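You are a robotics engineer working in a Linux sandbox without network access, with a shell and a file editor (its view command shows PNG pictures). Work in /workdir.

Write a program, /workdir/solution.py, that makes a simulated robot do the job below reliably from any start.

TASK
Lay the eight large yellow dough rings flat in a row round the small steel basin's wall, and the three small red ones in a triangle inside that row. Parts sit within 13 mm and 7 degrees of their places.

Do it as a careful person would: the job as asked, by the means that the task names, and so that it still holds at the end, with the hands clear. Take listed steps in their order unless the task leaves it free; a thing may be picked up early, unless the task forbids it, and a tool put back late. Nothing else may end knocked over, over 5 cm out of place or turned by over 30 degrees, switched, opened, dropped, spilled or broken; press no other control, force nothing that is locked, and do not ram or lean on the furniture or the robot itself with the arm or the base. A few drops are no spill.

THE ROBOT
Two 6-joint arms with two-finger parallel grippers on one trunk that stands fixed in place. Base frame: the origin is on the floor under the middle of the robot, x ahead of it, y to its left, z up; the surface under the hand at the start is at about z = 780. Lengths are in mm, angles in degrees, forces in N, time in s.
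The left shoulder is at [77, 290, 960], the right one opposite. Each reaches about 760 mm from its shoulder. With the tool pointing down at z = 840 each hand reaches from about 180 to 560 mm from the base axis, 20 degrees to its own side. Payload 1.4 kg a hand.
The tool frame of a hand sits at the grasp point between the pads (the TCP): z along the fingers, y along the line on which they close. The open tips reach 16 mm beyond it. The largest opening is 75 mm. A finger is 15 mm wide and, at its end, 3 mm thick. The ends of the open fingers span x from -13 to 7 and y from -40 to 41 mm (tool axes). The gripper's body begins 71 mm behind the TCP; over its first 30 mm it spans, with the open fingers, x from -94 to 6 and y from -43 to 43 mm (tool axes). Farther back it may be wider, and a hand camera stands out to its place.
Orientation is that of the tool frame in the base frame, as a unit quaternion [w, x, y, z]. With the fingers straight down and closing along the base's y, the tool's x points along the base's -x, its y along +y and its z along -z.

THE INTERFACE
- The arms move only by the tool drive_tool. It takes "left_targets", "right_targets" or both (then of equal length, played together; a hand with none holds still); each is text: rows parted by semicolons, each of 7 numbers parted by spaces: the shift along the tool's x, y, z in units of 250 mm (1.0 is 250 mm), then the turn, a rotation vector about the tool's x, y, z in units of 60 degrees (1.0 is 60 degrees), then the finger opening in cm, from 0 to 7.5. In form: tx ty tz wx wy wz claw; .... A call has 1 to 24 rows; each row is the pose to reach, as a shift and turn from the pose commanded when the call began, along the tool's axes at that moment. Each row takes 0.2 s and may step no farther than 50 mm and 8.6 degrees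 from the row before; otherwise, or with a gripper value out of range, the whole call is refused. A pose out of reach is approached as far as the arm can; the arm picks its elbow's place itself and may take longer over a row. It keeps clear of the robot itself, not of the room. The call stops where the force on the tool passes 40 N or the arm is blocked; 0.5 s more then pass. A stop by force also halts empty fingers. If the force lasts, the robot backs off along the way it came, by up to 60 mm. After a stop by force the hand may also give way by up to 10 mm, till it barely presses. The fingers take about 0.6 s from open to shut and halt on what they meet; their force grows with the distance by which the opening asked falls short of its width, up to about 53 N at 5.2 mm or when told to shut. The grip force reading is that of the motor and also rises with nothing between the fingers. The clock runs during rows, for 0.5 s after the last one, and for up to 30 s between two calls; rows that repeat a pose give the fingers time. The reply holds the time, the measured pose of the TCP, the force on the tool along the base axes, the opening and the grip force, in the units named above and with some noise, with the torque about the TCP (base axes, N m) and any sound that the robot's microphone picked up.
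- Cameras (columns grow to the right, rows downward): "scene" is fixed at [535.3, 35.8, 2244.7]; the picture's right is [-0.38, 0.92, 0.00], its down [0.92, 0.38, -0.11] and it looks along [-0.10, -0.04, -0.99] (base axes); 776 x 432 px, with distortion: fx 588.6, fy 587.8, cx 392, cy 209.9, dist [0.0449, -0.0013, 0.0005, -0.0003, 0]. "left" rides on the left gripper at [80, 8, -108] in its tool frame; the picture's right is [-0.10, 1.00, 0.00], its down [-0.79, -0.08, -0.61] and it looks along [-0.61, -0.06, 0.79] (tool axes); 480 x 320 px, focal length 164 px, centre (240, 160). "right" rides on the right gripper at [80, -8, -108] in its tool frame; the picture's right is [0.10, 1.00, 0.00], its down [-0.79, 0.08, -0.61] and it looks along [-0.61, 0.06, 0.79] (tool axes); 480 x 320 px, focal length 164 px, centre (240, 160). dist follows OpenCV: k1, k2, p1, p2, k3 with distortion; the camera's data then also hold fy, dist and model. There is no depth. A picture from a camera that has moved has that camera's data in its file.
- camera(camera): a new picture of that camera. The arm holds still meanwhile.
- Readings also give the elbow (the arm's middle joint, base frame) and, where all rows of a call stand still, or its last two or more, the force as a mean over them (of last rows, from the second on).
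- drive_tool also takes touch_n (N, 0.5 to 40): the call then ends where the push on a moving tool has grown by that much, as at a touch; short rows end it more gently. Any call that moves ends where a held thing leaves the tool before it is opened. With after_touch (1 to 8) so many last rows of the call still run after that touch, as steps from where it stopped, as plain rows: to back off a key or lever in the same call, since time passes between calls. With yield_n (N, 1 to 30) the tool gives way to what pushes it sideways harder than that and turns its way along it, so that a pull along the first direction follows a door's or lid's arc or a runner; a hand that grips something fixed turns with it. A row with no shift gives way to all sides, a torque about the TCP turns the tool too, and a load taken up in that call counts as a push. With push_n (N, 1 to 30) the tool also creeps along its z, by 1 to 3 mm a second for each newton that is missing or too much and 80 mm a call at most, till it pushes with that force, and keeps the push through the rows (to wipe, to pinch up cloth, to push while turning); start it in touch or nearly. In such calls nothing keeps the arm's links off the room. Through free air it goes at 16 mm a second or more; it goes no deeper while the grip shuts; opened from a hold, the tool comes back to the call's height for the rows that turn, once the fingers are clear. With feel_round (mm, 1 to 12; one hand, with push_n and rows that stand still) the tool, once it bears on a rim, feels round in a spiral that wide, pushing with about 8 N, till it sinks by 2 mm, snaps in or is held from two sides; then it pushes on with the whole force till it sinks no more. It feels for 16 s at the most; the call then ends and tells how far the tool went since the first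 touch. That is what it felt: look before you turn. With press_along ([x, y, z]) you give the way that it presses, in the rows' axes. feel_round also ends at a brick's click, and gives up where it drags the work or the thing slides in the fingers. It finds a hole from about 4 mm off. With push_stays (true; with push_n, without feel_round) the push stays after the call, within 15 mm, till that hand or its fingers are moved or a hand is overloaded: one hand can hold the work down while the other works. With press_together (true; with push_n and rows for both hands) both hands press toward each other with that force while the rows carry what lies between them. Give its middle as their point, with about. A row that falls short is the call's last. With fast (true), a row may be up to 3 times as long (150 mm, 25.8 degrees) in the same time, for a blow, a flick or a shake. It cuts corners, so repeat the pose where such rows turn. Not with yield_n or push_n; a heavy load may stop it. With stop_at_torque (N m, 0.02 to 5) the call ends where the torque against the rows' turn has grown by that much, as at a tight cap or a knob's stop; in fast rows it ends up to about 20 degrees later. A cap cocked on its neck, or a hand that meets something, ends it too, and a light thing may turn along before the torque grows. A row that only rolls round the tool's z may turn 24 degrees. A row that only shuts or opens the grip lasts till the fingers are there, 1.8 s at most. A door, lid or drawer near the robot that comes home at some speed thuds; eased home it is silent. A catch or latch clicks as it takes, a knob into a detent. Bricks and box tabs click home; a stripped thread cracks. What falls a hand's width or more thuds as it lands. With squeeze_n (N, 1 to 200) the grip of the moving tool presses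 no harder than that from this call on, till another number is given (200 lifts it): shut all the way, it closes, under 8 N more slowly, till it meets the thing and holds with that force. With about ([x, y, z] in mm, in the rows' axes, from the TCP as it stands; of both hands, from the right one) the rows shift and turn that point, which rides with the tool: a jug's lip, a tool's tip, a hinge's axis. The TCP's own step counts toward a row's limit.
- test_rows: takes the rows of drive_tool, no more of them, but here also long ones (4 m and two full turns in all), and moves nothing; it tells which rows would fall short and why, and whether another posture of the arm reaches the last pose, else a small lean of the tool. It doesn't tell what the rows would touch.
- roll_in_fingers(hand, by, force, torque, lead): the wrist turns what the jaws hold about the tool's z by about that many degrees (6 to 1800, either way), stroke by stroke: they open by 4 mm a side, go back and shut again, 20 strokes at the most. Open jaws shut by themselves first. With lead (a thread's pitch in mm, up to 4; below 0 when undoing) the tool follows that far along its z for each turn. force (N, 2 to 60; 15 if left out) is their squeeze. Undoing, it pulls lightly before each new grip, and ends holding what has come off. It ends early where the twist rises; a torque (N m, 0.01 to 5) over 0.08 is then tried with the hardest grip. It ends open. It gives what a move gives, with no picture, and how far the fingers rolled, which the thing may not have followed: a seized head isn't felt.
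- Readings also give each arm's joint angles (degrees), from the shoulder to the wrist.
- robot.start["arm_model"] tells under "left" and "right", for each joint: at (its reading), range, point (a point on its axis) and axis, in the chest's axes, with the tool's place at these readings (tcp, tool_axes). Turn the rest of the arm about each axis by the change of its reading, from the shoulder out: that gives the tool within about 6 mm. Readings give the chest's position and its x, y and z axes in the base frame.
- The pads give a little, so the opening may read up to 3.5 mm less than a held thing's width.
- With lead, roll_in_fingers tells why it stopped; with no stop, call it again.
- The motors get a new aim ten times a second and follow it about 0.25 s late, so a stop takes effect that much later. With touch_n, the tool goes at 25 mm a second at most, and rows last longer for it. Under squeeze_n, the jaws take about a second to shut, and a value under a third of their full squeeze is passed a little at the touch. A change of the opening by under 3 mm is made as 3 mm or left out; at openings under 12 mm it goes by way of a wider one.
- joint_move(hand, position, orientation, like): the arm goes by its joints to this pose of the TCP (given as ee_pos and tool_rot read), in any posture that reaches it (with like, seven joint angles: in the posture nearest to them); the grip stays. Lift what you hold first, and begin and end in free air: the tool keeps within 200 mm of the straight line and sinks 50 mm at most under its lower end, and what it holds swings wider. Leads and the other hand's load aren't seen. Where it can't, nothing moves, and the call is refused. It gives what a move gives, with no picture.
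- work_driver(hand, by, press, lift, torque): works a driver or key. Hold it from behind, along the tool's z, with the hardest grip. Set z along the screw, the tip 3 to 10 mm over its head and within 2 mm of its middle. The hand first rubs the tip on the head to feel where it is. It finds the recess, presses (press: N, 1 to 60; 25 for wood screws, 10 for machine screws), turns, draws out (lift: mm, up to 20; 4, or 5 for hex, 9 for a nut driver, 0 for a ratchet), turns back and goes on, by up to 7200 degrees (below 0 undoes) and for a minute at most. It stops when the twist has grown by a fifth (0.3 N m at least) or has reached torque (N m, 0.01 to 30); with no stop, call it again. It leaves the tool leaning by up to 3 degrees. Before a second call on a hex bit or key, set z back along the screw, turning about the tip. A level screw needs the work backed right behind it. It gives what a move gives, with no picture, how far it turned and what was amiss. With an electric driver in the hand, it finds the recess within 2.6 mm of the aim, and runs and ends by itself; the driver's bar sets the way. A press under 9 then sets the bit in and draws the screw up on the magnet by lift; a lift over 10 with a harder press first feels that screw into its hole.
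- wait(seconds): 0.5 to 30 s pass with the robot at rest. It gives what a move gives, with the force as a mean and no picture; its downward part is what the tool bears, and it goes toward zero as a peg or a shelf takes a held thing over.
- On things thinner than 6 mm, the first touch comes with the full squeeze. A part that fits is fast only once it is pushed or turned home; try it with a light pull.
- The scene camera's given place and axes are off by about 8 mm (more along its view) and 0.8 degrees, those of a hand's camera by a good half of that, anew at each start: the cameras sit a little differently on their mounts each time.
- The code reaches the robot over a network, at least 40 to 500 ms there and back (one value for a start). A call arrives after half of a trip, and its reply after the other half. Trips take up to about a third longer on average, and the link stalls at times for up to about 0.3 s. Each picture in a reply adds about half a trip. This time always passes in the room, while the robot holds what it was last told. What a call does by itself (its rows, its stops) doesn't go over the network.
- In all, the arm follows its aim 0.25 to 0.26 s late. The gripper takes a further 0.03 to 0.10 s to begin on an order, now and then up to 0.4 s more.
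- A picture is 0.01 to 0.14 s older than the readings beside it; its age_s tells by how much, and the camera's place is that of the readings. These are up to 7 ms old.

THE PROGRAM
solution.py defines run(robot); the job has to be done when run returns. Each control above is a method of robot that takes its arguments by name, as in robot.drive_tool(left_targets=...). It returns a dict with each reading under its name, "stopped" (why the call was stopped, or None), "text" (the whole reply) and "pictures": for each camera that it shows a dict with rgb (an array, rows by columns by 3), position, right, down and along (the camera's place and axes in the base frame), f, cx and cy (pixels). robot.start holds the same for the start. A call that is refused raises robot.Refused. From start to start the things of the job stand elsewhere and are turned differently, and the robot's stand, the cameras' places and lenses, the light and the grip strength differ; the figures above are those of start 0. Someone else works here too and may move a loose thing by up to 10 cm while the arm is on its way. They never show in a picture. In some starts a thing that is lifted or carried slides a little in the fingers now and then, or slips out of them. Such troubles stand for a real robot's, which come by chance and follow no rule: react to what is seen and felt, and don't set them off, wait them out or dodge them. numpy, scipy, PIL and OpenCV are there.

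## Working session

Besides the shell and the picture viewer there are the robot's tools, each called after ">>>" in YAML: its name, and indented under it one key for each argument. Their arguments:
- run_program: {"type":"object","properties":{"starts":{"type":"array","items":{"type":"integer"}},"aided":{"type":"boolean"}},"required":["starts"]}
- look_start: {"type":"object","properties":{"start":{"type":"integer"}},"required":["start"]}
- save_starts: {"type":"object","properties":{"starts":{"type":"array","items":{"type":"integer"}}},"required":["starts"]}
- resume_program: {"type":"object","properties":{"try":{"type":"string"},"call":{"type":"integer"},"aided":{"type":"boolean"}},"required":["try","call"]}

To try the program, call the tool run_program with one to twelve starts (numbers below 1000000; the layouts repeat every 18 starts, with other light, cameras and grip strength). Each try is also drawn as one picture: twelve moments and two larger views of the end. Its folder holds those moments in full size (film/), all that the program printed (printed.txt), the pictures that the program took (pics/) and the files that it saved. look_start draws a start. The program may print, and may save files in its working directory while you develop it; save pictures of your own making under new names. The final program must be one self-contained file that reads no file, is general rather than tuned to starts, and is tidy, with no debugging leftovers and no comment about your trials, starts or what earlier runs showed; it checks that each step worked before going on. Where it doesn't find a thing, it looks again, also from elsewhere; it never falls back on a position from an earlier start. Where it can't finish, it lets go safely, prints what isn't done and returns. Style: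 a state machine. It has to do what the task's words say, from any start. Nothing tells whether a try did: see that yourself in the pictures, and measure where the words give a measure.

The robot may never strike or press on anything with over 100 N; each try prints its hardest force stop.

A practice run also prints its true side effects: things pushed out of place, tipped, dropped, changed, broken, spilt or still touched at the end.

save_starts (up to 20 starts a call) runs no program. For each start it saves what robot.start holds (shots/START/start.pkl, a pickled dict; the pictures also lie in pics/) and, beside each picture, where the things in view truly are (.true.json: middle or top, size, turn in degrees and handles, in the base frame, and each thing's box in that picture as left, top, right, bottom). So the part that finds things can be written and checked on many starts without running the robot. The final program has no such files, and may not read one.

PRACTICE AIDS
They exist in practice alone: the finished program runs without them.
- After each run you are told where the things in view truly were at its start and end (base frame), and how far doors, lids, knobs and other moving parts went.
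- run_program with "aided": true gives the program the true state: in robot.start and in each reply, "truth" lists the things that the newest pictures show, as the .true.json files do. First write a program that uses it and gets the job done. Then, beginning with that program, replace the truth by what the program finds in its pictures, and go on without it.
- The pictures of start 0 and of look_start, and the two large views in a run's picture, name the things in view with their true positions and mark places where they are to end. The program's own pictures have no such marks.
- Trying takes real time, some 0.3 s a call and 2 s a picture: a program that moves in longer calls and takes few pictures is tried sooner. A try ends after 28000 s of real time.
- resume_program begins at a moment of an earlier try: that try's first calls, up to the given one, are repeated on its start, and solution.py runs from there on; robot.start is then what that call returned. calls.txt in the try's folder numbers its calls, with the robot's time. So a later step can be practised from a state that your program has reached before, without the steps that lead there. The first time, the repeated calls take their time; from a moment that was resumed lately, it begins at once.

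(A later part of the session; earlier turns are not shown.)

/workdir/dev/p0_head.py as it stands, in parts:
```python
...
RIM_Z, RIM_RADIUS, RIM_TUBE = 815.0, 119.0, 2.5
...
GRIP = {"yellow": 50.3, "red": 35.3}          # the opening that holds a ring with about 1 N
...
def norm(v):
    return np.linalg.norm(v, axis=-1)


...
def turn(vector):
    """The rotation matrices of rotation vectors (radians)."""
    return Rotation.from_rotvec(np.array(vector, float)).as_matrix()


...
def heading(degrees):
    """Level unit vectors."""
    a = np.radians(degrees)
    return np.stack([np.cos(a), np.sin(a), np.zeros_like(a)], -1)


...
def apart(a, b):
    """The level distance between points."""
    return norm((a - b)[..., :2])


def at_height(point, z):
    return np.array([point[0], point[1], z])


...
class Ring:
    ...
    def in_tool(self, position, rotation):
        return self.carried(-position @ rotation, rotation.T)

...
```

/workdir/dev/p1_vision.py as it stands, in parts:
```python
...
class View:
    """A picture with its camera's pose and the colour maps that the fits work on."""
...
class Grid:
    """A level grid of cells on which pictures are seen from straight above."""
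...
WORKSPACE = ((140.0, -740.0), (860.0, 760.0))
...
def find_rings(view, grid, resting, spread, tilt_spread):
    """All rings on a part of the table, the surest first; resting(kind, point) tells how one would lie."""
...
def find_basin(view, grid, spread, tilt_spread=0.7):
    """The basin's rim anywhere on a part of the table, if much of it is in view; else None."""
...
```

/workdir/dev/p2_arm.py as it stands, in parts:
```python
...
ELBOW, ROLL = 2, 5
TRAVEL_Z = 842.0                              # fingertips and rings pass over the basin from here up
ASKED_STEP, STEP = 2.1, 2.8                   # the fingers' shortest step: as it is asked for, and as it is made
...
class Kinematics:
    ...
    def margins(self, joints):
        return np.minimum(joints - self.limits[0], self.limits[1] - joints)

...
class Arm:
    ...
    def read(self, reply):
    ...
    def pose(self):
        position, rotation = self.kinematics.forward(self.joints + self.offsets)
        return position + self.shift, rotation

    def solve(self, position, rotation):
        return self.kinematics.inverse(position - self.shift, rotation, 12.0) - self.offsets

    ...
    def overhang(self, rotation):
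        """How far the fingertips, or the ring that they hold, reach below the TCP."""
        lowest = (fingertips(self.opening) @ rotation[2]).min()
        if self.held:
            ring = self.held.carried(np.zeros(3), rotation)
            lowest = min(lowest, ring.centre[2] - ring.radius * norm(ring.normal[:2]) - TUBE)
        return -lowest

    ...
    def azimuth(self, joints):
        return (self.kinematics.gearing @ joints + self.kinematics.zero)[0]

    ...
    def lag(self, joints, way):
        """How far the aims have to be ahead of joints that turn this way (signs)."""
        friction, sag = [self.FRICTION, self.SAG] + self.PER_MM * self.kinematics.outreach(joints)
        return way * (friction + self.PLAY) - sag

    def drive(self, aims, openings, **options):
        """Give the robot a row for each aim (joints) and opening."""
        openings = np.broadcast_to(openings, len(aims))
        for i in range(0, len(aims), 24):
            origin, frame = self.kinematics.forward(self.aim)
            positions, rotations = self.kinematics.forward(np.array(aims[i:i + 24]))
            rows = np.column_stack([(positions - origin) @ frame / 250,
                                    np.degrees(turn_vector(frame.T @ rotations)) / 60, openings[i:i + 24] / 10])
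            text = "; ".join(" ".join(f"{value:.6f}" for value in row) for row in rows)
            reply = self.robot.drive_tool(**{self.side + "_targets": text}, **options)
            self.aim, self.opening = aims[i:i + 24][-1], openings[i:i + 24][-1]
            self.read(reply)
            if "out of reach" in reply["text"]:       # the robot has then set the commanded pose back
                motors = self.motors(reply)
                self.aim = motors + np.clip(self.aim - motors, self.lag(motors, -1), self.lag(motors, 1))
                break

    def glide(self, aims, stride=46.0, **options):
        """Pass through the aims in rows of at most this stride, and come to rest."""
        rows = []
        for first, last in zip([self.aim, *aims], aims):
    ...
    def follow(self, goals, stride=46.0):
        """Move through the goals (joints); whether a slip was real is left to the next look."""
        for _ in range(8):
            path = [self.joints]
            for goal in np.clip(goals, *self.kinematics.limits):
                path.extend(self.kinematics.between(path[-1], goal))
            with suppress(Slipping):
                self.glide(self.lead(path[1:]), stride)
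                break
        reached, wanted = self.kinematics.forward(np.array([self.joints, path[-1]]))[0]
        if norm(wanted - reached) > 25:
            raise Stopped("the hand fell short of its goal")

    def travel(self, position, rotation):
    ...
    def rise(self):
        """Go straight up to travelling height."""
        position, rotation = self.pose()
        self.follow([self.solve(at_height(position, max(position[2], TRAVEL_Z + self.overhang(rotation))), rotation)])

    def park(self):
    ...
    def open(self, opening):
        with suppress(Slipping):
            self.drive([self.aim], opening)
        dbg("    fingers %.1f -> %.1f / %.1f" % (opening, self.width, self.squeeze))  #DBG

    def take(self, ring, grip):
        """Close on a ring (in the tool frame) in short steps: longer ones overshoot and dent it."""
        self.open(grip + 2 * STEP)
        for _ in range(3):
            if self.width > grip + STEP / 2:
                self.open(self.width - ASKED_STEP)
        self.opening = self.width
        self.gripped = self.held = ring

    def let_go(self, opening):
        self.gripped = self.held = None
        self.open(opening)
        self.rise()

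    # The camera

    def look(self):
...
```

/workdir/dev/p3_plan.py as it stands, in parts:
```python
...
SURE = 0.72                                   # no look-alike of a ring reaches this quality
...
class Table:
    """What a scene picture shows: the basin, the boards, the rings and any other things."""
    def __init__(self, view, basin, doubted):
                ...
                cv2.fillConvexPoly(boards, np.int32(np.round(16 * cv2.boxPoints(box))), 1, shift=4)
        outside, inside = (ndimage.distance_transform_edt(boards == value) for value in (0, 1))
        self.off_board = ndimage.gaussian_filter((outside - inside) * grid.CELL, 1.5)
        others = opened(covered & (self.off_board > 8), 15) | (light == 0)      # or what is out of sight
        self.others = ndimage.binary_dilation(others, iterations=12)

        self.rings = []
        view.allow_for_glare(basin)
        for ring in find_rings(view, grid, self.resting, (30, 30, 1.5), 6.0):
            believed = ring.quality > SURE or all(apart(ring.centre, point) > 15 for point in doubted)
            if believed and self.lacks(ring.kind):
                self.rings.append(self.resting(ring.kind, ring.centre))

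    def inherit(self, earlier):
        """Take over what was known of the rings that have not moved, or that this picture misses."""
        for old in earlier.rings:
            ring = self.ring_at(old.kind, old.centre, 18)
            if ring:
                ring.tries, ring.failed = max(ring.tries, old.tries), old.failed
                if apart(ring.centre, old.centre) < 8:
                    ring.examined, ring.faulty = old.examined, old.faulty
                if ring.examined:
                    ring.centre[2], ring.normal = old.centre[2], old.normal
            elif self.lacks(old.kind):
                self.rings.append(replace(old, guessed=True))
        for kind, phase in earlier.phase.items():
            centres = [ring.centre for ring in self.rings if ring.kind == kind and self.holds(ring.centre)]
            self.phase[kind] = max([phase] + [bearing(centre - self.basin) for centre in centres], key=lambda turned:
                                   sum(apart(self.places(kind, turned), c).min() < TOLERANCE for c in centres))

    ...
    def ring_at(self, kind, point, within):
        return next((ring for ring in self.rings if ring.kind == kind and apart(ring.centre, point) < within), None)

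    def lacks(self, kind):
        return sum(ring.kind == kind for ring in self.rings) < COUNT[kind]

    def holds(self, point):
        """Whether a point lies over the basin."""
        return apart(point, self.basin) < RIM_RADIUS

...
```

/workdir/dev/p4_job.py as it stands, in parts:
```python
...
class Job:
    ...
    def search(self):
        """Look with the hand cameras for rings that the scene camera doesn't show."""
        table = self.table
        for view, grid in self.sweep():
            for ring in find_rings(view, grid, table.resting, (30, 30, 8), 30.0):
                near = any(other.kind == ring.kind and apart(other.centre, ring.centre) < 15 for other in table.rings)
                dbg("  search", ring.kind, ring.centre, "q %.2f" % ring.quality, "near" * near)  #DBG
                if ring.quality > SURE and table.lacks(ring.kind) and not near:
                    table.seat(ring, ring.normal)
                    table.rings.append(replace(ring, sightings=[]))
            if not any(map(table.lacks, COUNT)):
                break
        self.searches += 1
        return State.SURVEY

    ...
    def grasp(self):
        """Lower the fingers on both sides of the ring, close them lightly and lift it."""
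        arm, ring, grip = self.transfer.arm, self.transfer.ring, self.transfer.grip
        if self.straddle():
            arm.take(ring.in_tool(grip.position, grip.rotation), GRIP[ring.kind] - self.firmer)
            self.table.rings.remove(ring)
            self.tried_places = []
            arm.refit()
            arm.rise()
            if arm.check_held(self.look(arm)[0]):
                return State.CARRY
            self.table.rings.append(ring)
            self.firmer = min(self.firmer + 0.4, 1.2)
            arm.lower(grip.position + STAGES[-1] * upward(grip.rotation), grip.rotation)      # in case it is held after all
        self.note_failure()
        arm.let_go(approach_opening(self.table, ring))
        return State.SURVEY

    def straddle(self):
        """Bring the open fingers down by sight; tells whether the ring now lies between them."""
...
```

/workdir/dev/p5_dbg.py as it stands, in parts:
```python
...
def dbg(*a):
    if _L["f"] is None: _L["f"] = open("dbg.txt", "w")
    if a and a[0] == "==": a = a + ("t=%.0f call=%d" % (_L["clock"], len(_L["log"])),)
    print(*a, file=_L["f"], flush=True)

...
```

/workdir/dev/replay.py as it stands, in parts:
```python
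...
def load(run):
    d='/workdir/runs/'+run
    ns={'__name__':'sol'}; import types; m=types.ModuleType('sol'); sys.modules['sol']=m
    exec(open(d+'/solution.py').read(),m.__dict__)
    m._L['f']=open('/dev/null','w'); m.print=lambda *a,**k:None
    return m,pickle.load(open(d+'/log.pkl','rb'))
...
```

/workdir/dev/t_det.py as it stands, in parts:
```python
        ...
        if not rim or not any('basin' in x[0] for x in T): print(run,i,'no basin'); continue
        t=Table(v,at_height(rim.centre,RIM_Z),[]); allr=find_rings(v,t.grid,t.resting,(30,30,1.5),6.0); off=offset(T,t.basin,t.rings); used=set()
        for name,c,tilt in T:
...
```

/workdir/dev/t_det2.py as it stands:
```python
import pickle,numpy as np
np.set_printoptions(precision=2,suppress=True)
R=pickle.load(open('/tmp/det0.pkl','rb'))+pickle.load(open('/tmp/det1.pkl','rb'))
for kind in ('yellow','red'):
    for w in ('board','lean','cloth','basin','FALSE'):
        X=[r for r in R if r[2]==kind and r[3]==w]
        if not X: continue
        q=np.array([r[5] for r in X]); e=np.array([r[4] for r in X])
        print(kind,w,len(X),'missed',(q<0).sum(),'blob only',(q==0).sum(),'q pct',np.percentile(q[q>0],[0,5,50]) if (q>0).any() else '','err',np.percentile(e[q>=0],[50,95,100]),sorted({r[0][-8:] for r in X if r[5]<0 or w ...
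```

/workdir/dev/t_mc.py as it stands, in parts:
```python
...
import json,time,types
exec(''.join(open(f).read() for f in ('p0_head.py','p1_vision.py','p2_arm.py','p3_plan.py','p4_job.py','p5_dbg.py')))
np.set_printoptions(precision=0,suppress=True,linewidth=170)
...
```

```bash
cd /workdir/runs; grep -l "fell short" 04[4-7]*/printed.txt; for f in $(grep -l "fell short" 047*/printed.txt); do d=$(dirname $f); echo == $d; cat $f | cut -c1-200; grep -n -B12 -A8 "== RECOVER" $d/dbg.txt | cut -c1-190 | head -70; done; cat ../dev/show.py; cat ../dev/rec.py
```

```text
045_start241/printed.txt
047_start259/printed.txt
047_start262/printed.txt
== 047_start259
A yellow ring seems to have left the fingers.
grasp was cut short: the hand fell short of its goal
All rings lie in their places.
clock 888 calls 495 real 1583
174-  hover d [-0.7 -1.   1.8] tilt 3 dir 40 q 0.90 guess tilt 0 dir 0 true d [-0.2 -0.8  0. ] tilt 0
175-== GRASP t=361 call=189
176-  low 26 miss [ 0.6  1.5 -1.8] d [-0.4  0.7  0.1] tilt 2 dir 44 q 0.89 guess tilt 0 dir 0 true d [-0.2 -0.8  0. ] tilt 0
177-  low 13 miss [ 0.2  1.5 -1. ] d [-0.4  0.1  0.2] tilt 2 dir 60 q 0.88 guess tilt 0 dir 0 true d [-0.2 -0.8  0. ] tilt 0
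178-  STOPPED drive_tool stopped in row 7 (right hand): the force on the tool changed by as much as was asked; the 
179-    stop at 0.9
180-  down [ 0.2 -0.4 -0.9] True bend 36
181-    fingers 55.5 -> 55.7 / 0.1
182-    fingers 53.6 -> 52.6 / 0.0
183-    fingers 50.5 -> 49.5 / 0.0
184-  held [-1.  0. 12.] [-10.   0.] -> NONE sq 0.0 w 49.5 exp tilt 1 true d [12.8 -4.6 71.5] tilt 0
185-    fingers 69.4 -> 69.5 / 0.1
186:== RECOVER t=379 call=203
187-== SURVEY t=380 call=204
188-  table [461.2 -62. ] 10 placed 3 phase {'yellow': 0, 'red': 0} basin err [1.6 1.4] TRUE r76.4/a-47/z789.0/t0 r77.2/a-4/z789.0/t0 r71.4/a43/z789.0/t0
189-   in basin r70.6/a44 r75.4/a-47 r75.7/a-3
190-== DECIDE t=388 call=207
191-  transfer right yellow [289.7 123.5 797. ] tilt 0 -> [ 461.2 -137.   789. ]  cost 4.6 slant -10 wrist [-14.4  -2.   -7.5] tries 2
192-== APPROACH t=388 call=207
193-    fingers 69.4 -> 69.5 / 0.2
194-  hover d [-0.8  4.5 -1.1] tilt 3 dir -71 q 0.93 guess tilt 0 dir 0 true d [-0.1 -0.4  0. ] tilt 0
== 047_start262
grasp was cut short: the hand fell short of its goal
carry was cut short: the hand fell short of its goal
carry was cut short: the hand fell short of its goal
Not done: 1 of the 8 yellow rings are not flat in their places.
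clock 1611 calls 732 real 2430
38-== APPROACH t=139 call=60
39-    fingers 69.4 -> 68.9 / 0.1
40-  hover d [5.8 7.5 2. ] tilt 1 dir -170 q 0.92 guess tilt 0 dir 0 true d [0.4 1.  0. ] tilt 0
41-== GRASP t=153 call=64
42-  low 26 miss [-0.2 -1.6 -0.8] d [-1.  -0.6  1.7] tilt 1 dir -175 q 0.87 guess tilt 0 dir 0 true d [0.4 1.  0. ] tilt 0
43-  low 13 miss [-0.4 -0.3 -1.9] d [-0.6  0.   0.9] tilt 1 dir -141 q 0.84 guess tilt 0 dir 0 true d [0.4 1.  0. ] tilt 0
44-  STOPPED drive_tool stopped in row 8 (right hand): the force on the tool changed by as much as was asked; the 
45-    stop at 3.8
46-  down [ 1.1 -0.7 -4.1] True bend 32
47-    fingers 55.9 -> 55.9 / 0.0
48-    fingers 53.8 -> 53.0 / 0.0
49-    fingers 50.9 -> 49.9 / 0.0
50:== RECOVER t=169 call=74
51-== CARRY t=171 call=75
52-  drop wrist [ -6.7  -9.5 -67.4] closing vs radial -45 back vs inward 45 ring tilt 0 clear wall 37.7 rings 40.2
53-  held [-1.  0. 12.] [-10.   0.] -> NONE sq 0.0 w 49.9 exp tilt 2 true d [16.   9.8 46.9] tilt 0
54-  rim None None
55-  near [ 6.7  5.4 -0.1] q0.9 NEW[ 6.6  3.  -0.1] q0.9
56-  target [ 0. -6.  0.] gap -33.1
57:== RECOVER t=178 call=78
58-== CARRY t=179 call=79
59-== CARRY t=181 call=80
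60-== CARRY t=183 call=81
61-  STOPPED drive_tool stopped in row 10 (right hand): the force on the tool changed by as much as was asked; the
62-    stop at 25.8
63-  STOPPED drive_tool stopped in row 8 (right hand): the force on the tool changed by as much as was asked; the 
64-    stop at 14.0
65-  STOPPED drive_tool stopped in row 3 (right hand): the force on the tool changed by as much as was asked; the 
66-    stop at 12.1
67-  STOPPED drive_tool stopped in row 4 (right hand): the force on the tool changed by as much as was asked; the 
68-    stop at 11.3
69-    fingers 57.4 -> 56.9 / 0.1
70:== RECOVER t=206 call=93
71-== SURVEY t=208 call=94
72-  table [ 500.5 -134.6] 10 placed 0 phase {'yellow': 0, 'red': 0} basin err [ 0.8 -0.7] TRUE 
73-   in basin 
74-== DECIDE t=214 call=97
75-  transfer right yellow [424.3  62.2 797. ] tilt 0 -> [ 575.5 -134.6  789. ]  cost 1.1 slant -15 wrist [-16.7  -5.6 -21.6] tries 0
76-== APPROACH t=214 call=97
77-    fingers 69.4 -> 68.9 / 0.0
78-  hover d [ 4.8  6.2 -2.5] tilt 0 dir -103 q 0.93 guess tilt 0 dir 0 true d [0.1 0.8 0. ] tilt 0
import pickle,numpy as np,sys
from scipy.spatial.transform import Rotation as Ro
np.set_printoptions(precision=1,suppress=True,linewidth=220)
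def show(run,a,b):
    st,log=pickle.load(open('../runs/%s/log.pkl'%run,'rb'))
    for i in range(a,b):
        n,k,r=log[i]
        if n!='drive_tool': print(i,n,k.get('camera',k.get('hand'))); continue
        s='left' if 'left_targets' in k else 'right'
        rows=np.array([x.split() for x in k[s+'_targets'].split(';')],float); R=Ro.from_quat(np.roll(r[s+'_tool_rot'],-1)).as_matrix()
        print(i,s[0],len(rows),R@rows[-1,:3]*250,'w%.1f'%(rows[-1,6]*10),r[s+'_ee_pos'],r[s+'_wrist_force'],np.delete(r[s+'_joint angles'],2),r[s+'_gripper_width'],r[s+'_gripper_force'],(r['stopped'] or '')[:16],(r['stopped'] or '')[30:55],[l for l in r['text'].split('\n') if not l.startswith(('left','right','clock','chest','stopped'))])
if __name__=='__main__': show(sys.argv[1],int(sys.argv[2]),int(sys.argv[3]))
from mont import *
import glob
exec(''.join(open(f).read() for f in ('p0_head.py','p1_vision.py','p2_arm.py','p3_plan.py')))
np.set_printoptions(precision=1,suppress=True,linewidth=190)
def dbg(*a): pass
dbg_held=dbg
def looks(runs,pred=lambda l:True):
    for run in runs:
        rec=pickle.load(open('/tmp/rec_%s.pkl'%run,'rb')); st,log=pickle.load(open('/workdir/runs/%s/log.pkl'%run,'rb'))
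        k,c=rec['off']
        for l in rec['looks']:
            if not pred(l): continue
            r=log[l['call']][2]; T=r.get('truth'); T=T.get('things',T) if isinstance(T,dict) else T
            def off(p): z=k*complex(p[0],p[1])+c; return np.array([z.real,z.imag,p[2]])
            l.update(run=run,pic=r['pictures'][l['side']],truth=[(x['name'],np.array(x['centre']),off(x['centre']),x.get('tilt'),x) for x in T or [] if 'centre' in x and ('dough ring' in x['name'] or 'small steel basin' in x['name'])],squeeze=log[l['call']-1][2].get(l['side']+'_gripper_force'),start=st)
            l['R']=l['axes']@l['mount_axes'].T; l['p']=l['position']-l['R']@l['mount']
            yield l
def view_of(l,hide=True):
    v=View(l['pic']); v.position,v.axes=l['position'].copy(),l['axes'].copy(); w=l['width']
    parts=[corners(((-30,9),np.array([-1,1])*max(48,w/2+28),(-100,-66)))]
    for side in (-1,1): parts+=[finger(w,side)[:11],finger(w,side)[10:]]
    if hide:
        for part in parts: v.hide(l['p']+part@l['R'].T)
    return v
def draw(im,v,pts,col,S,o=(0,0)):
    for p in v.project(pts):
        if np.isfinite(p).all() and abs(p).max()<5000: cv2.circle(im,(int((p[0]+.5-o[0])*S),int((p[1]+.5-o[1])*S)),1,col,-1)
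RUNS=sorted(f[9:-4] for f in glob.glob('/tmp/rec_*.pkl'))
```

```bash
cd /workdir/dev; python show.py 047_start259 194 207 | cut -c1-330; echo; python show.py 047_start262 68 95 | cut -c1-330; python - <<'E'
import pickle
st,log=pickle.load(open('../runs/047_start262/log.pkl','rb'))
for i in (69,70,73): print(i, log[i][2]['text'][:900]); print()
E
```

```text
194 r 10 [ -1.1  -1.4 -18. ] w69.4 [303.6, 146.1, 815.4] [-1.3, -4.1, -0.6] [ 60.1  56.8  57.1  60.8 100.8  84.6] 69.5 0.1 stopped in row 7  the force on the tool ch []
195 r 1 [0. 0. 0.] w55.5 [304.1, 147.7, 824.3] [-1.8, -4.4, 0.8] [ 60.1  56.8  55.1  62.7 101.   84.7] 55.7 0.1   []
196 r 1 [0. 0. 0.] w53.6 [303.8, 147.1, 825.2] [-3.0, -5.5, -0.6] [ 60.1  56.7  54.9  63.1 100.9  84.7] 52.6 0.0   []
197 r 1 [0. 0. 0.] w50.5 [303.9, 147.4, 825.2] [-2.6, -5.5, -1.1] [ 60.1  56.8  54.8  63.1 101.   84.7] 49.5 0.0   []
198 r 6 [ 1.1  2.3 75. ] w49.5 [306.5, 149.9, 887.8] [-0.7, -4.1, -1.2] [ 60.   55.8  42.6  75.2 101.1  84.6] 49.5 0.0   []
199 camera right
200 r 9 [ -0.7 -12.8 -79.5] w49.5 [306.1, 145.8, 827.3] [-0.2, 0.6, 0.9] [ 59.8  58.2  51.6  66.  100.9  84.6] 49.5 0.0   []
201 r 1 [0. 0. 0.] w69.4 [306.1, 145.5, 826.8] [-1.6, -2.0, 1.1] [ 59.8  58.2  51.7  65.9 100.8  84.6] 69.5 0.1   []
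202 r 6 [ 0.1  2.8 80.8] w69.4 [308.3, 148.1, 891.5] [-3.1, -5.2, -1.5] [ 59.7  56.9  39.6  77.7 100.9  84.5] 69.5 0.0   []
203 r 4 [0. 0. 0.] w69.4 [308.3, 148.1, 891.6] [-2.0, -4.9, -1.6] [ 59.7  56.9  39.5  77.7 100.9  84.5] 69.5 0.0   []
204 r 24 [ 211.2 -115.5  150.6] w69.4 [188.6, -66.4, 1014.2] [2.2, 3.7, 2.7] [61.5  9.9 86.2 85.  90.9  1.8] 69.5 0.1   []
205 joint_move right
206 camera scene

68 r 3 [ 0.3 -0.2  2. ] w69.4 [420.6, 60.2, 823.6] [-0.6, -1.4, 1.7] [44.3 59.  51.1 57.2 93.3 21. ] 68.9 0.1   []
69 r 10 [ -1.    0.4 -18.7] w69.4 [419.2, 59.3, 813.5] [-3.4, -4.0, -1.1] [44.3 59.4 52.8 55.4 93.3 21. ] 68.9 0.1 stopped in row 8  the force on the tool ch []
70 r 1 [0. 0. 0.] w55.9 [421.1, 61.5, 819.9] [-3.6, -4.2, -0.7] [44.3 59.3 51.4 56.4 93.3 21.1] 55.9 0.0   []
71 r 1 [0. 0. 0.] w53.8 [421.0, 61.3, 820.9] [-5.1, -5.6, -0.8] [44.3 59.3 51.1 56.8 93.3 21.1] 53.0 0.0   []
72 r 1 [0. 0. 0.] w50.9 [420.8, 61.3, 820.9] [-5.0, -4.9, -0.5] [44.4 59.4 51.1 56.9 93.3 21.1] 49.9 0.0   []
73 r 6 [ 0.9  1.  75.1] w49.9 [422.4, 64.8, 889.5] [-4.4, -4.3, -1.7] [44.5 58.2 37.9 69.6 93.4 21.2] 49.9 0.0   []
74 r 4 [0. 0. 0.] w49.9 [422.3, 64.9, 889.6] [-4.7, -5.2, -1.8] [44.5 58.2 37.8 69.6 93.4 21.2] 49.9 0.0   []
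75 r 16 [-10.3 -18.8  -8.9] w49.9 [419.7, 45.6, 862.5] [5.3, 5.2, 0.7] [ 42.8  56.9  46.   72.1 100.7  68.5] 49.9 0.0   []
76 camera right
77 r 5 [ 0.7  0.7 31.5] w49.9 [425.3, 50.3, 898.5] [-1.7, -1.7, -2.0] [ 42.7  56.2  39.2  76.9 100.7  68.8] 49.9 0.0   []
78 r 4 [0. 0. 0.] w49.9 [425.5, 50.2, 898.8] [-2.0, -1.0, -1.2] [ 42.7  56.2  39.2  76.9 100.7  68.8] 49.9 0.0   []
79 r 4 [0. 0. 0.] w49.9 [425.7, 50.2, 899.0] [-2.4, -1.7, -1.4] [ 42.7  56.2  39.1  76.9 100.7  68.8] 49.9 0.0   []
80 r 4 [0. 0. 0.] w49.9 [426.1, 50.0, 899.4] [-2.1, -0.8, -1.4] [ 42.7  56.2  39.1  76.9 100.7  68.9] 49.9 0.0   []
81 r 4 [0. 0. 0.] w49.9 [426.2, 49.9, 899.6] [-1.3, -1.4, -2.1] [ 42.7  56.1  39.1  76.9 100.7  68.9] 49.9 0.0   []
82 r 17 [-24.8  -4.2 -31.8] w49.9 [412.3, 56.0, 860.5] [5.5, 6.0, 0.4] [45.  58.6 43.4 67.6 94.8 22.1] 49.9 0.0   []
83 r 3 [ -2.4 -10.9 -35.2] w49.9 [413.4, 56.5, 850.5] [-5.5, -5.9, -1.0] [45.  60.7 41.8 68.  94.9 22.1] 49.9 0.1   []
84 r 22 [  3.9  -6.2 -47.1] w49.9 [412.2, 54.6, 838.6] [-3.4, -1.9, -1.4] [44.9 61.4 43.1 66.9 94.9 22.2] 49.9 0.1 stopped in row 1 : the force on the tool c []
85 r 3 [ -0.4  -3.6 -18.1] w49.9 [414.4, 55.6, 839.7] [-2.6, -1.5, 0.6] [44.7 62.3 41.2 67.8 94.6 22.1] 49.9 0.1   []
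86 r 13 [  4.2  -3.9 -25.7] w49.9 [412.0, 51.4, 825.5] [-1.9, -3.3, -0.5] [44.5 62.9 43.2 66.5 94.2 21.7] 49.9 0.0 stopped in row 8  the force on the tool ch []
87 r 3 [ 6.3  2.8 17.1] w49.9 [413.5, 50.8, 826.8] [-1.5, -0.7, -2.8] [44.3 62.8 43.2 66.5 94.1 21.6] 49.9 0.0   []
88 r 8 [  4.8  -0.6 -13.7] w49.9 [412.7, 50.9, 824.6] [-1.0, 0.0, -1.1] [44.4 62.7 43.9 65.9 94.2 21.6] 49.9 0.0 stopped in row 3  the force on the tool ch []
89 r 3 [ 6.1  2.7 16.1] w49.9 [413.8, 50.6, 825.8] [3.9, 5.3, -1.2] [44.3 62.6 43.8 65.9 94.1 21.5] 49.9 0.1   []
90 r 8 [  4.4   0.3 -11.8] w49.9 [413.4, 50.8, 823.9] [-3.5, -3.4, -0.2] [44.3 61.9 45.6 64.4 94.1 21.4] 49.9 0.0 stopped in row 4  the force on the tool ch []
91 r 1 [0. 0. 0.] w57.4 [417.8, 54.9, 832.7] [-2.5, -3.6, -0.5] [44.3 61.8 43.7 65.1 94.  21.4] 56.9 0.1   []
92 r 6 [ 2.3  2.4 65.7] w57.4 [421.0, 57.8, 888.5] [-2.7, -3.4, -1.8] [44.3 60.4 33.7 73.9 94.1 21.3] 56.9 0.0   []
93 r 4 [0. 0. 0.] w57.4 [421.0, 57.9, 888.6] [-2.5, -1.5, -2.6] [44.3 60.4 33.6 73.9 94.1 21.3] 56.9 0.0   []
94 r 18 [ -81.  -205.6  172.7] w57.4 [249.1, -112.2, 1011.7] [2.3, 2.7, 1.3] [44.8  8.8 87.9 83.3 90.2  0.4] 56.9 0.1   []
69 clock: 163.3
left_ee_pos: [126.0, 555.7, 1009.9]
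left_tool_rot: [-0.001, -0.605, 0.796, 0.007]
left_wrist_force: [0.2, -0.9, 0.2]
left_wrist_torque: [0.0, 0.0, -0.03]
left_gripper_width: 74.9
left_gripper_force: 0.1
left_joint angles: [-75.0, 7.8, 0.0, 89.4, 82.4, 90.7, -0.6]
left_elbow: [74.0, 354.0, 1222.0]
right_ee_pos: [419.2, 59.3, 813.5]
right_tool_rot: [0.106, -0.198, 0.974, 0.035]
right_wrist_force: [-3.4, -4.0, -1.1]
right_wrist_torque: [0.06, -0.02, -0.03]
right_gripper_width: 68.9
right_gripper_force: 0.1
right_joint angles: [44.3, 59.4, 0.0, 52.8, 55.4, 93.3, 21.0]
right_elbow: [237.2, -126.9, 1095.0]
right joints allow a turn about the tool's z of: [90.0, -140.0]
chest position: [-0.2, 0.0, 960.1]
chest axes: [[1.0, 0.0, 0.0], [0.0, 1.0, 0.0], [0.0, 0.0, 1.0]]
stopped in row 8 (right hand): the force on the tool changed by as much as was asked; the commanded pose now lies on

70 clock: 164.6
left_ee_pos: [126.0, 555.7, 1009.9]
left_tool_rot: [-0.001, -0.605, 0.796, 0.007]
left_wrist_force: [-0.3, -0.1, 0.6]
left_mean force: [-0.19, -0.04, -0.15]
left_wrist_torque: [-0.02, 0.02, -0.03]
left_gripper_width: 74.9
left_gripper_force: 0.1
left_joint angles: [-75.0, 7.8, 0.0, 89.4, 82.4, 90.7, -0.6]
left_elbow: [74.0, 354.0, 1222.0]
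right_ee_pos: [421.1, 61.5, 819.9]
right_tool_rot: [0.109, -0.197, 0.974, 0.036]
right_wrist_force: [-3.6, -4.2, -0.7]
right_mean force: [-3.82, -4.67, -0.53]
right_wrist_torque: [0.05, -0.01, 0.04]
right_gripper_width: 55.9
right_gripper_force: 0.0
right_joint angles: [44.3, 59.3, 0.0, 51.4, 56.4, 93.3, 21.1]
right_elbow: [237.2, -126.9, 1095.0]
right joints allow a turn about the tool's z of: [90.0, -140.0]
chest position: [-0.2, 0.0, 960.1]
chest axes: [[1.0, 0.0, 0.0], [0.0, 1.0, 0.0], [0.0, 0.0, 1.0]]

73 clock: 169.3
left_ee_pos: [126.0, 555.7, 1009.9]
left_tool_rot: [-0.001, -0.605, 0.796, 0.007]
left_wrist_force: [-0.3, 0.1, 1.0]
left_mean force: [0.15, -0.04, -0.04]
left_wrist_torque: [-0.03, 0.0, -0.03]
left_gripper_width: 74.9
left_gripper_force: 0.1
left_joint angles: [-75.0, 7.8, 0.0, 89.4, 82.4, 90.7, -0.6]
left_elbow: [74.0, 354.0, 1222.0]
right_ee_pos: [422.4, 64.8, 889.5]
right_tool_rot: [0.121, -0.197, 0.972, 0.044]
right_wrist_force: [-4.4, -4.3, -1.7]
right_mean force: [-3.41, -4.34, -1.38]
right_wrist_torque: [0.05, 0.02, 0.03]
right_gripper_width: 49.9
right_gripper_force: 0.0
right_joint angles: [44.5, 58.2, 0.0, 37.9, 69.6, 93.4, 21.2]
right_elbow: [234.1, -129.0, 1098.8]
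right joints allow a turn about the tool's z of: [90.0, -140.0]
chest position: [-0.2, 0.0, 960.1]
chest axes: [[1.0, 0.0, 0.0], [0.0, 1.0, 0.0], [0.0, 0.0, 1.0]]
```

```bash
cd /workdir/dev; python - <<'E'
import pickle,glob,collections,re
C=collections.Counter()
for d in sorted(glob.glob('../runs/04[4-7]*')):
    try: st,log=pickle.load(open(d+'/log.pkl','rb'))
    except Exception as e: continue
    for i,(n,k,r) in enumerate(log[:-1]):
        if n=='drive_tool' and r['stopped'] and 'as was asked' in r['stopped']:
            s='left' if 'left_targets' in k else 'right'
            n2,k2,r2=log[i+1]
            t=re.sub(r'[-\d.]+','N',r['stopped']).replace('left','X').replace('right','X')
            if n2=='drive_tool' and k2[s+'_targets'].count(';')==0:
                dz=r2[s+'_ee_pos'][2]-r[s+'_ee_pos'][2]
                C[t,dz>3]+=1
for k,v in C.items(): print(v,k)
E
```

```text
11 ("stopped in row N (X hand): the force on the tool changed by as much as was asked; the commanded pose now lies on the row's line, as far along as the tool got", True)
864 ("stopped in row N (X hand): the force on the tool changed by as much as was asked; the commanded pose now lies on the row's line, as far along as the tool got", False)
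```

```bash
cd /workdir/dev; cat > t_lean.py <<'E'
from rec import *
import time
st,log=pickle.load(open('/workdir/runs/047_start262/log.pkl','rb'))
for c in (285,295):
    r=log[c][2]; v=View(r['pictures']['scene']); rim=find_basin(v,Grid(*WORKSPACE),(30,30,1.5))
    t0=time.time(); t=Table(v,at_height(rim.centre,RIM_Z),[]); print(c,'basin',t.basin,len(t.rings),time.time()-t0)
    T=r['truth']; T=T.get('things',T) if isinstance(T,dict) else T
    print([(x['name'][:6],np.array(x['centre']),x.get('tilt')) for x in T if ('dough ring' in x['name'] and t.holds(np.array(x['centre']))) or 'small steel' in x['name']])
    print(' have',[(q.kind,q.centre,round(q.tilt)) for q in t.rings if t.holds(q.centre)])
    for sp,ts in (((30,30,1.5),6.),((30,30,1.5),12.),((30,30,8),30.)):
        t0=time.time(); R=find_rings(v,t.grid,t.resting,sp,ts)
        print(sp,ts,len(R),'%.1fs'%(time.time()-t0),[(q.kind,q.centre,round(q.tilt),round(q.quality,2)) for q in R if t.holds(q.centre)])
E
OMP_NUM_THREADS=1 python t_lean.py
```

```text
285 basin [ 500.6 -134.2  815. ] 10 1.3039577007293701
[('small ', array([ 502., -149.,  799.]), 0), ('large ', array([ 498., -226.,  789.]), 0), ('large ', array([553., -97., 789.]), 0), ('large ', array([ 576., -154.,  789.]), 0), ('large ', array([491., -60., 804.]), 44), ('large ', array([ 551., -202.,  789.]), 0)]
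 have [('yellow', array([551.3, -82.3, 789. ]), 0), ('yellow', array([ 548.5, -185. ,  789. ]), 0), ('yellow', array([ 573.5, -138.6,  789. ]), 0), ('yellow', array([ 496.6, -209.3,  789. ]), 0)]
(30, 30, 1.5) 6.0 10 1.0s [('yellow', array([551.3, -82.3, 789. ]), 12, np.float64(0.93)), ('yellow', array([ 548.5, -185. ,  788.9]), 13, np.float64(0.9)), ('yellow', array([ 573.5, -138.6,  789. ]), 11, np.float64(0.9)), ('yellow', array([ 496.6, -209.3,  788.9]), 11, np.float64(0.88))]
(30, 30, 1.5) 12.0 11 1.0s [('yellow', array([551.3, -82.4, 788.9]), 11, np.float64(0.93)), ('yellow', array([489.5, -46.2, 789. ]), 44, np.float64(0.91)), ('yellow', array([ 496.6, -209.3,  788.9]), 10, np.float64(0.91)), ('yellow', array([ 573.5, -138.6,  788.9]), 11, np.float64(0.91)), ('yellow', array([ 548.5, -185. ,  788.9]), 12, np.float64(0.9))]
(30, 30, 8) 30.0 12 1.0s [('yellow', array([551.3, -82.5, 787. ]), 10, np.float64(0.94)), ('yellow', array([ 496.6, -209.8,  786.2]), 9, np.float64(0.93)), ('yellow', array([ 573.6, -138.7,  787.5]), 11, np.float64(0.92)), ('yellow', array([489.5, -46.2, 788.9]), 44, np.float64(0.91)), ('yellow', array([ 548.6, -185.4,  786.5]), 11, np.float64(0.9))]
295 basin [ 500.6 -134.2  815. ] 10 1.4394066333770752
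[('small ', array([ 502., -149.,  799.]), 0), ('large ', array([ 498., -226.,  789.]), 0), ('large ', array([553., -97., 789.]), 0), ('large ', array([ 576., -154.,  789.]), 0), ('large ', array([491., -60., 804.]), 44), ('large ', array([ 551., -202.,  789.]), 0)]
 have [('yellow', array([551.3, -82.4, 789. ]), 0), ('yellow', array([ 548.5, -185. ,  789. ]), 0), ('yellow', array([ 573.5, -138.6,  789. ]), 0), ('yellow', array([ 496.6, -209.3,  789. ]), 0)]
(30, 30, 1.5) 6.0 10 1.5s [('yellow', array([551.3, -82.4, 789. ]), 12, np.float64(0.92)), ('yellow', array([ 548.5, -185. ,  788.9]), 13, np.float64(0.9)), ('yellow', array([ 573.5, -138.6,  789. ]), 11, np.float64(0.89)), ('yellow', array([ 496.6, -209.3,  788.9]), 11, np.float64(0.88))]
(30, 30, 1.5) 12.0 11 1.0s [('yellow', array([551.3, -82.4, 788.9]), 11, np.float64(0.93)), ('yellow', array([ 496.6, -209.3,  788.9]), 10, np.float64(0.91)), ('yellow', array([489.5, -46.2, 789. ]), 44, np.float64(0.91)), ('yellow', array([ 573.5, -138.6,  788.9]), 11, np.float64(0.91)), ('yellow', array([ 548.5, -185. ,  788.9]), 12, np.float64(0.9))]
(30, 30, 8) 30.0 11 1.1s [('yellow', array([551.3, -82.5, 787. ]), 10, np.float64(0.94)), ('yellow', array([ 496.6, -209.8,  786.1]), 9, np.float64(0.93)), ('yellow', array([ 573.6, -138.7,  787.3]), 11, np.float64(0.91)), ('yellow', array([489.5, -46.2, 788.9]), 44, np.float64(0.91)), ('yellow', array([ 548.6, -185.4,  786.6]), 11, np.float64(0.9))]
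```

```bash
cd /workdir/dev; export OMP_NUM_THREADS=1; ls -la /tmp/scenes.pkl; (python t_det.py 0 2 3 & python t_det.py 1 2 3; wait; python t_det2.py) 2>&1 | cut -c1-330; sed -i 's/(30, 30, 1.5), 6.0):/(30, 30, 1.5), 12.0):/' p3_plan.py; sed -i 's/(30,30,1.5),6.0)/(30,30,1.5),12.0)/' t_det.py; echo; (python t_det.py 0 2 3 & python t_det.py 1 2 3; wait; python t_det2.py) 2>&1 | cut -c1-330
```

```text
-rw-r--r-- 1 agent agent 917562370 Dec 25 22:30 /tmp/scenes.pkl
yellow board 964 missed 6 blob only 0 q pct [0.53 0.68 0.87] err [0.49 1.19 2.84] ['shot291', 'shot507', 'shot543', 'shot615']
yellow lean 291 missed 3 blob only 0 q pct [0.5  0.68 0.78] err [0.78 1.81 3.3 ] ['shot471', 'shot543', 'shot615']
yellow cloth 14 missed 0 blob only 0 q pct [0.71 0.71 0.73] err [0.68 1.29 1.37] []
yellow basin 1323 missed 20 blob only 0 q pct [0.72 0.83 0.91] err [0.46 1.04 2.2 ] ['2_start1']
yellow FALSE 5 missed 0 blob only 3 q pct [0.51 0.51 0.51] err [0. 0. 0.] ['_start15', 'shot273', 'start250', 'start255']
red board 550 missed 2 blob only 0 q pct [0.53 0.73 0.86] err [0.49 1.27 2.71] ['2_start2']
red lean 244 missed 0 blob only 8 q pct [0.51 0.64 0.82] err [0.74 1.68 3.53] []
red cloth 43 missed 0 blob only 0 q pct [0.86 0.9  0.94] err [0.41 0.86 0.99] []
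red basin 135 missed 0 blob only 0 q pct [0.77 0.85 0.96] err [0.45 0.68 0.74] []
red FALSE 97 missed 0 blob only 77 q pct [0.51 0.51 0.6 ] err [0. 0. 0.] ['2_start1', '2_start3', '2_start4', '3_start1', '3_start4', '_start13', 'shot327', 'shot363', 'shot381', 'shot399', 'shot435', 'shot525', 'start217', 'start218']
Still running in the background as job /tmp/bash_jobs.1000/02b1829ed279 (pid 13423).
```

```bash
cd /workdir/dev; mkdir -p old/od7; cp p?_*.py old/od7/; python - <<'E'
import re
def sub(f,a,b):
    s=open(f).read(); assert s.count(a)==1,(f,a,s.count(a)); open(f,'w').write(s.replace(a,b))
sub('p2_arm.py','''            if "out of reach" in reply["text"]:       # the robot has then set the commanded pose back
                motors = self.motors(reply)
                self.aim = motors + np.clip(self.aim - motors, self.lag(motors, -1), self.lag(motors, 1))
                break
''','''            if "out of reach" in reply["text"]:
                self.correct_aim()
                break

    def correct_aim(self):
        """The robot has set the commanded pose back: it lies no farther from the joints than they trail."""
        self.aim = self.joints + np.clip(self.aim - self.joints, self.lag(self.joints, -1), self.lag(self.joints, 1))
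''')
sub('p2_arm.py','''        if norm(wanted - reached) > 25:
            raise''','''        if norm(wanted - reached) > 25:
            self.correct_aim()
            raise''')
sub('p2_arm.py','''        """Go straight up to travelling height."""
        position, rotation = self.pose()
        self.follow([self.solve(at_height(position, max(position[2], TRAVEL_Z + self.overhang(rotation))), rotation)])
''','''        """Go straight up to travelling height; at the end of its reach, the hand leans outward for that."""
        position, rotation = self.pose()
        for pitch in np.radians(range(0, -25, -3)):
            leant = turn(pitch * heading(self.azimuth(self.joints) + 90)) @ rotation
            goal = self.solve(at_height(position, max(position[2], TRAVEL_Z + self.overhang(leant))), leant)
            if self.kinematics.margins(goal)[ELBOW] > 12:
                break
        self.follow([goal])
''')
sub('p2_arm.py','''        """Close on a ring (in the tool frame) in short steps: longer ones overshoot and dent it."""
        self.open(grip + 2 * STEP)
        for _ in range(3):
            if self.width > grip + STEP / 2:
                self.open(self.width - ASKED_STEP)
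        self.opening = self.width
        self.gripped = self.held = ring
''','''        """Close on a ring (in the tool frame) in short steps: longer ones overshoot and dent it.

        Tells whether that was done; it is not if the hand gives way upward after its touch.
        """
        height = self.pose()[0][2]
        self.open(grip + 2 * STEP)
        if self.pose()[0][2] > height + 3:
            return False
        for _ in range(3):
            if self.width > grip + STEP / 2:
                self.open(self.width - ASKED_STEP)
        self.opening = self.width
        self.gripped = self.held = ring
        return True
''')
sub('p4_job.py','''        if self.straddle():
            arm.take(ring.in_tool(grip.position, grip.rotation), GRIP[ring.kind] - self.firmer)
            self.table''','''        if self.straddle() and arm.take(ring.in_tool(grip.position, grip.rotation), GRIP[ring.kind] - self.firmer):
            self.table''')
sub('p3_plan.py','''        for old in earlier.rings:
            ring = self.ring_at(old.kind, old.centre, 18)
''','''        for old in earlier.rings:
            if earlier.holds(old.centre):     # it goes along with the basin
                old = replace(old, centre=old.centre + self.basin - earlier.basin)
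            ring = self.ring_at(old.kind, old.centre, 18)
''')
sub('p4_job.py','''                near = any(other.kind == ring.kind and apart(other.centre, ring.centre) < 15 for other in table.rings)
                dbg("  search", ring.kind, ring.centre, "q %.2f" % ring.quality, "near" * near)  #DBG
                if ring.quality > SURE and table.lacks(ring.kind) and not near:
''','''                known = table.ring_at(ring.kind, ring.centre, ring.width / 2 + 3)
                dbg("  search", ring.kind, ring.centre, "q %.2f" % ring.quality, "near" * bool(known))  #DBG
                mirrored = table.holds(ring.centre) and ring.quality < SURE + 0.1
                if ring.quality > SURE and table.lacks(ring.kind) and not known and not mirrored:
''')
E
grep -n "hover(\|\.rise()" p4_job.py | head -30; grep -n "held" ../runs/047_start262/dbg.txt | sed -n 1,200p | awk 'NR>18 && NR<30' | cut -c1-200
```

```text
237:        arm.hover(basin + 80 * unit(start - basin), rotation)
242:            arm.hover(start, rotation)
245:            arm.rise()
257:            arm.hover(grip.position, grip.rotation)
297:            arm.rise()
341:        arm.hover(arm.over(place, self.rotation, 0), self.rotation)
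380:        transfer.arm.rise()
411:        arm.hover(grip.position, grip.rotation)
449:                arm.rise()
249:  held [-1.   0.  11.5] [-5.  0.] -> d [ 3.   0.5 -1.2] [1.2 0.4] q 0.88 sq 0.9 w 50.4 exp tilt 0 true d [ 2.4  2.7 -1.8] tilt 1
255:  held [-1.   0.  11.5] [-5.  0.] -> d [ 2.7  0.5 -0.6] [ 1.3 -0.5] q 0.79 sq 1.2 w 50.4 exp tilt 0 true d [ 1.7  1.7 -1.3] tilt 1
260:  held [-1.   0.  11.5] [-5.  0.] -> d [ 1.7  0.6 -0.8] [-0.9  2.4] q 0.72 sq 0.9 w 50.4 exp tilt 1 true d [2.2 1.6 0.1] tilt 1
286:  held [-1.   0.  12.4] [-15.   0.] -> d [ 1.3  0.2 -2.3] [-1.8 -0.4] q 0.82 sq 1.2 w 49.4 exp tilt 1 true d [-1.1 -0.6 -0.8] tilt 1
292:  held [-1.   0.  12.4] [-15.   0.] -> NONE sq 0.0 w 49.4 exp tilt 9 true d [31.2  7.7 28. ] tilt 53
298:  held [-1.   0.  12.4] [-15.   0.] -> NONE sq 0.1 w 49.4 exp tilt 10 true d [20.   6.7 -0.2] tilt 53
303:  held [-1.   0.  12.4] [-15.   0.] -> d [ 6.4 -7.3 -2.5] [-42.1  -3.8] q 0.74 sq 0.0 w 49.4 exp tilt 10 true d [13.9 -2.6 -6.4] tilt 45
331:  held [-1.   0.  12.4] [-15.   0.] -> d [ 1.8 -0.  -2.4] [-2.3  0.4] q 0.80 sq 0.6 w 50.4 exp tilt 0 true d [-1.   0.4 -0.2] tilt 0
334:  held [-1.   0.  12.4] [-15.   0.] -> d [-0.3 -1.3  0. ] [ 0.8 -0.6] q 0.69 sq 1.1 w 50.4 exp tilt 10 true d [ 6.3  2.2 -2.7] tilt 9
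340:  held [-1.   0.  12.4] [-15.   0.] -> d [12.6  8.9 -3.2] [-44.1  -2.9] q 0.64 sq 1.2 w 50.4 exp tilt 9 true d [-1.7 -1.9  0.5] tilt 2
344:  held [-1.   0.  12.4] [-15.   0.] -> NONE sq 1.2 w 50.4 exp tilt 9 true d [-0.4  0.2  0.5] tilt 2
```

```bash
tail -11 /tmp/bash_jobs.1000/02b1829ed279/stdout; cd /workdir; sed -n 286,312p runs/047_start262/dbg.txt | cut -c1-220
```

```text
yellow board 964 missed 6 blob only 0 q pct [0.53 0.69 0.88] err [0.49 1.27 2.65] ['shot291', 'shot507', 'shot543', 'shot615']
yellow lean 291 missed 3 blob only 0 q pct [0.52 0.69 0.79] err [0.79 1.89 3.81] ['shot471', 'shot543', 'shot615']
yellow cloth 14 missed 0 blob only 0 q pct [0.7  0.71 0.74] err [0.64 1.26 1.3 ] []
yellow basin 1323 missed 20 blob only 0 q pct [0.72 0.83 0.92] err [0.46 1.09 2.11] ['2_start1']
yellow FALSE 9 missed 0 blob only 3 q pct [0.52 0.52 0.55] err [0. 0. 0.] ['_start15', 'shot273', 'shot363', 'shot543', 'start227', 'start250', 'start255']
red board 550 missed 2 blob only 0 q pct [0.52 0.74 0.87] err [0.57 1.4  2.73] ['2_start2']
red lean 244 missed 0 blob only 2 q pct [0.5  0.65 0.83] err [0.76 3.09 5.21] []
red cloth 43 missed 0 blob only 0 q pct [0.86 0.9  0.95] err [0.41 0.87 1.12] []
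red basin 135 missed 0 blob only 0 q pct [0.85 0.88 0.96] err [0.44 0.72 0.76] []
red FALSE 198 missed 0 blob only 77 q pct [0.5  0.5  0.56] err [0. 0. 0.] ['2_start1', '2_start3', '2_start4', '2_start6', '3_start1', '3_start4', '_start10', '_start13', '_start17', 'shot327', 'shot363', 'shot381', 'shot399', 'shot435']
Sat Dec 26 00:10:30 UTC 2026
  held [-1.   0.  12.4] [-15.   0.] -> d [ 1.3  0.2 -2.3] [-1.8 -0.4] q 0.82 sq 1.2 w 49.4 exp tilt 1 true d [-1.1 -0.6 -0.8] tilt 1
== CARRY t=571 call=269
    fingers 55.4 -> 55.4 / 0.1
    fingers 49.4 -> 49.4 / 0.1
INJECT drop part 0.84 [502.1 -41.5 860.7] r 93
  drop wrist [-25.7  -8.8 -19.2] closing vs radial -66 back vs inward 24 ring tilt 10 clear wall 8.0 rings 10.4
  held [-1.   0.  12.4] [-15.   0.] -> NONE sq 0.0 w 49.4 exp tilt 9 true d [31.2  7.7 28. ] tilt 53
  rim [ 3.  -8.9  0.7] q 0.59
  near [-1.   1.3 -0.1] q0.8
  target [-0.5  0.5  0. ] gap 0.8
== LAY t=581 call=274
  low 26 miss [-2.7 -0.2 -3.1]
  held [-1.   0.  12.4] [-15.   0.] -> NONE sq 0.1 w 49.4 exp tilt 10 true d [20.   6.7 -0.2] tilt 53
  rim [-1.5  0.2 -0.7] q 0.47
  near [-0.8 -1.1  0.2] q0.6
  target [-0.5  0.5  0. ] gap 0.8
  low 13 miss [-0.7  0.7 -0.6]
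  held [-1.   0.  12.4] [-15.   0.] -> d [ 6.4 -7.3 -2.5] [-42.1  -3.8] q 0.74 sq 0.0 w 49.4 exp tilt 10 true d [13.9 -2.6 -6.4] tilt 45
  rim [-0.4 -0.7 -0.2] q 0.43
  target [-0.5  0.5  0. ] gap 0.8
  laid [-1.1 -1.6 -0.9] False bend 24
    fingers 57.4 -> 57.2 / 0.0
== SURVEY t=597 call=283
  LAYERR yellow basin [  8.7  -3.4 -20.6] tilt 44 basin moved 0.4
  table [ 500.6 -134.2] 10 placed 5 phase {'yellow': 0, 'red': 0} basin err [-0.  -1.3] TRUE r77.1/a-93/z789.0/t0 r72.8/a46/z789.0/t0 r74.2/a-4/z789.0/t0 r89.7/a97/z804.0/t44 r72.2/a-47/z789.0/t0
   in basin r72.5/a46 r69.8/a-47 r73.0/a-3 r75.3/a-93 r75.1/a91
== DECIDE t=604 call=286
```

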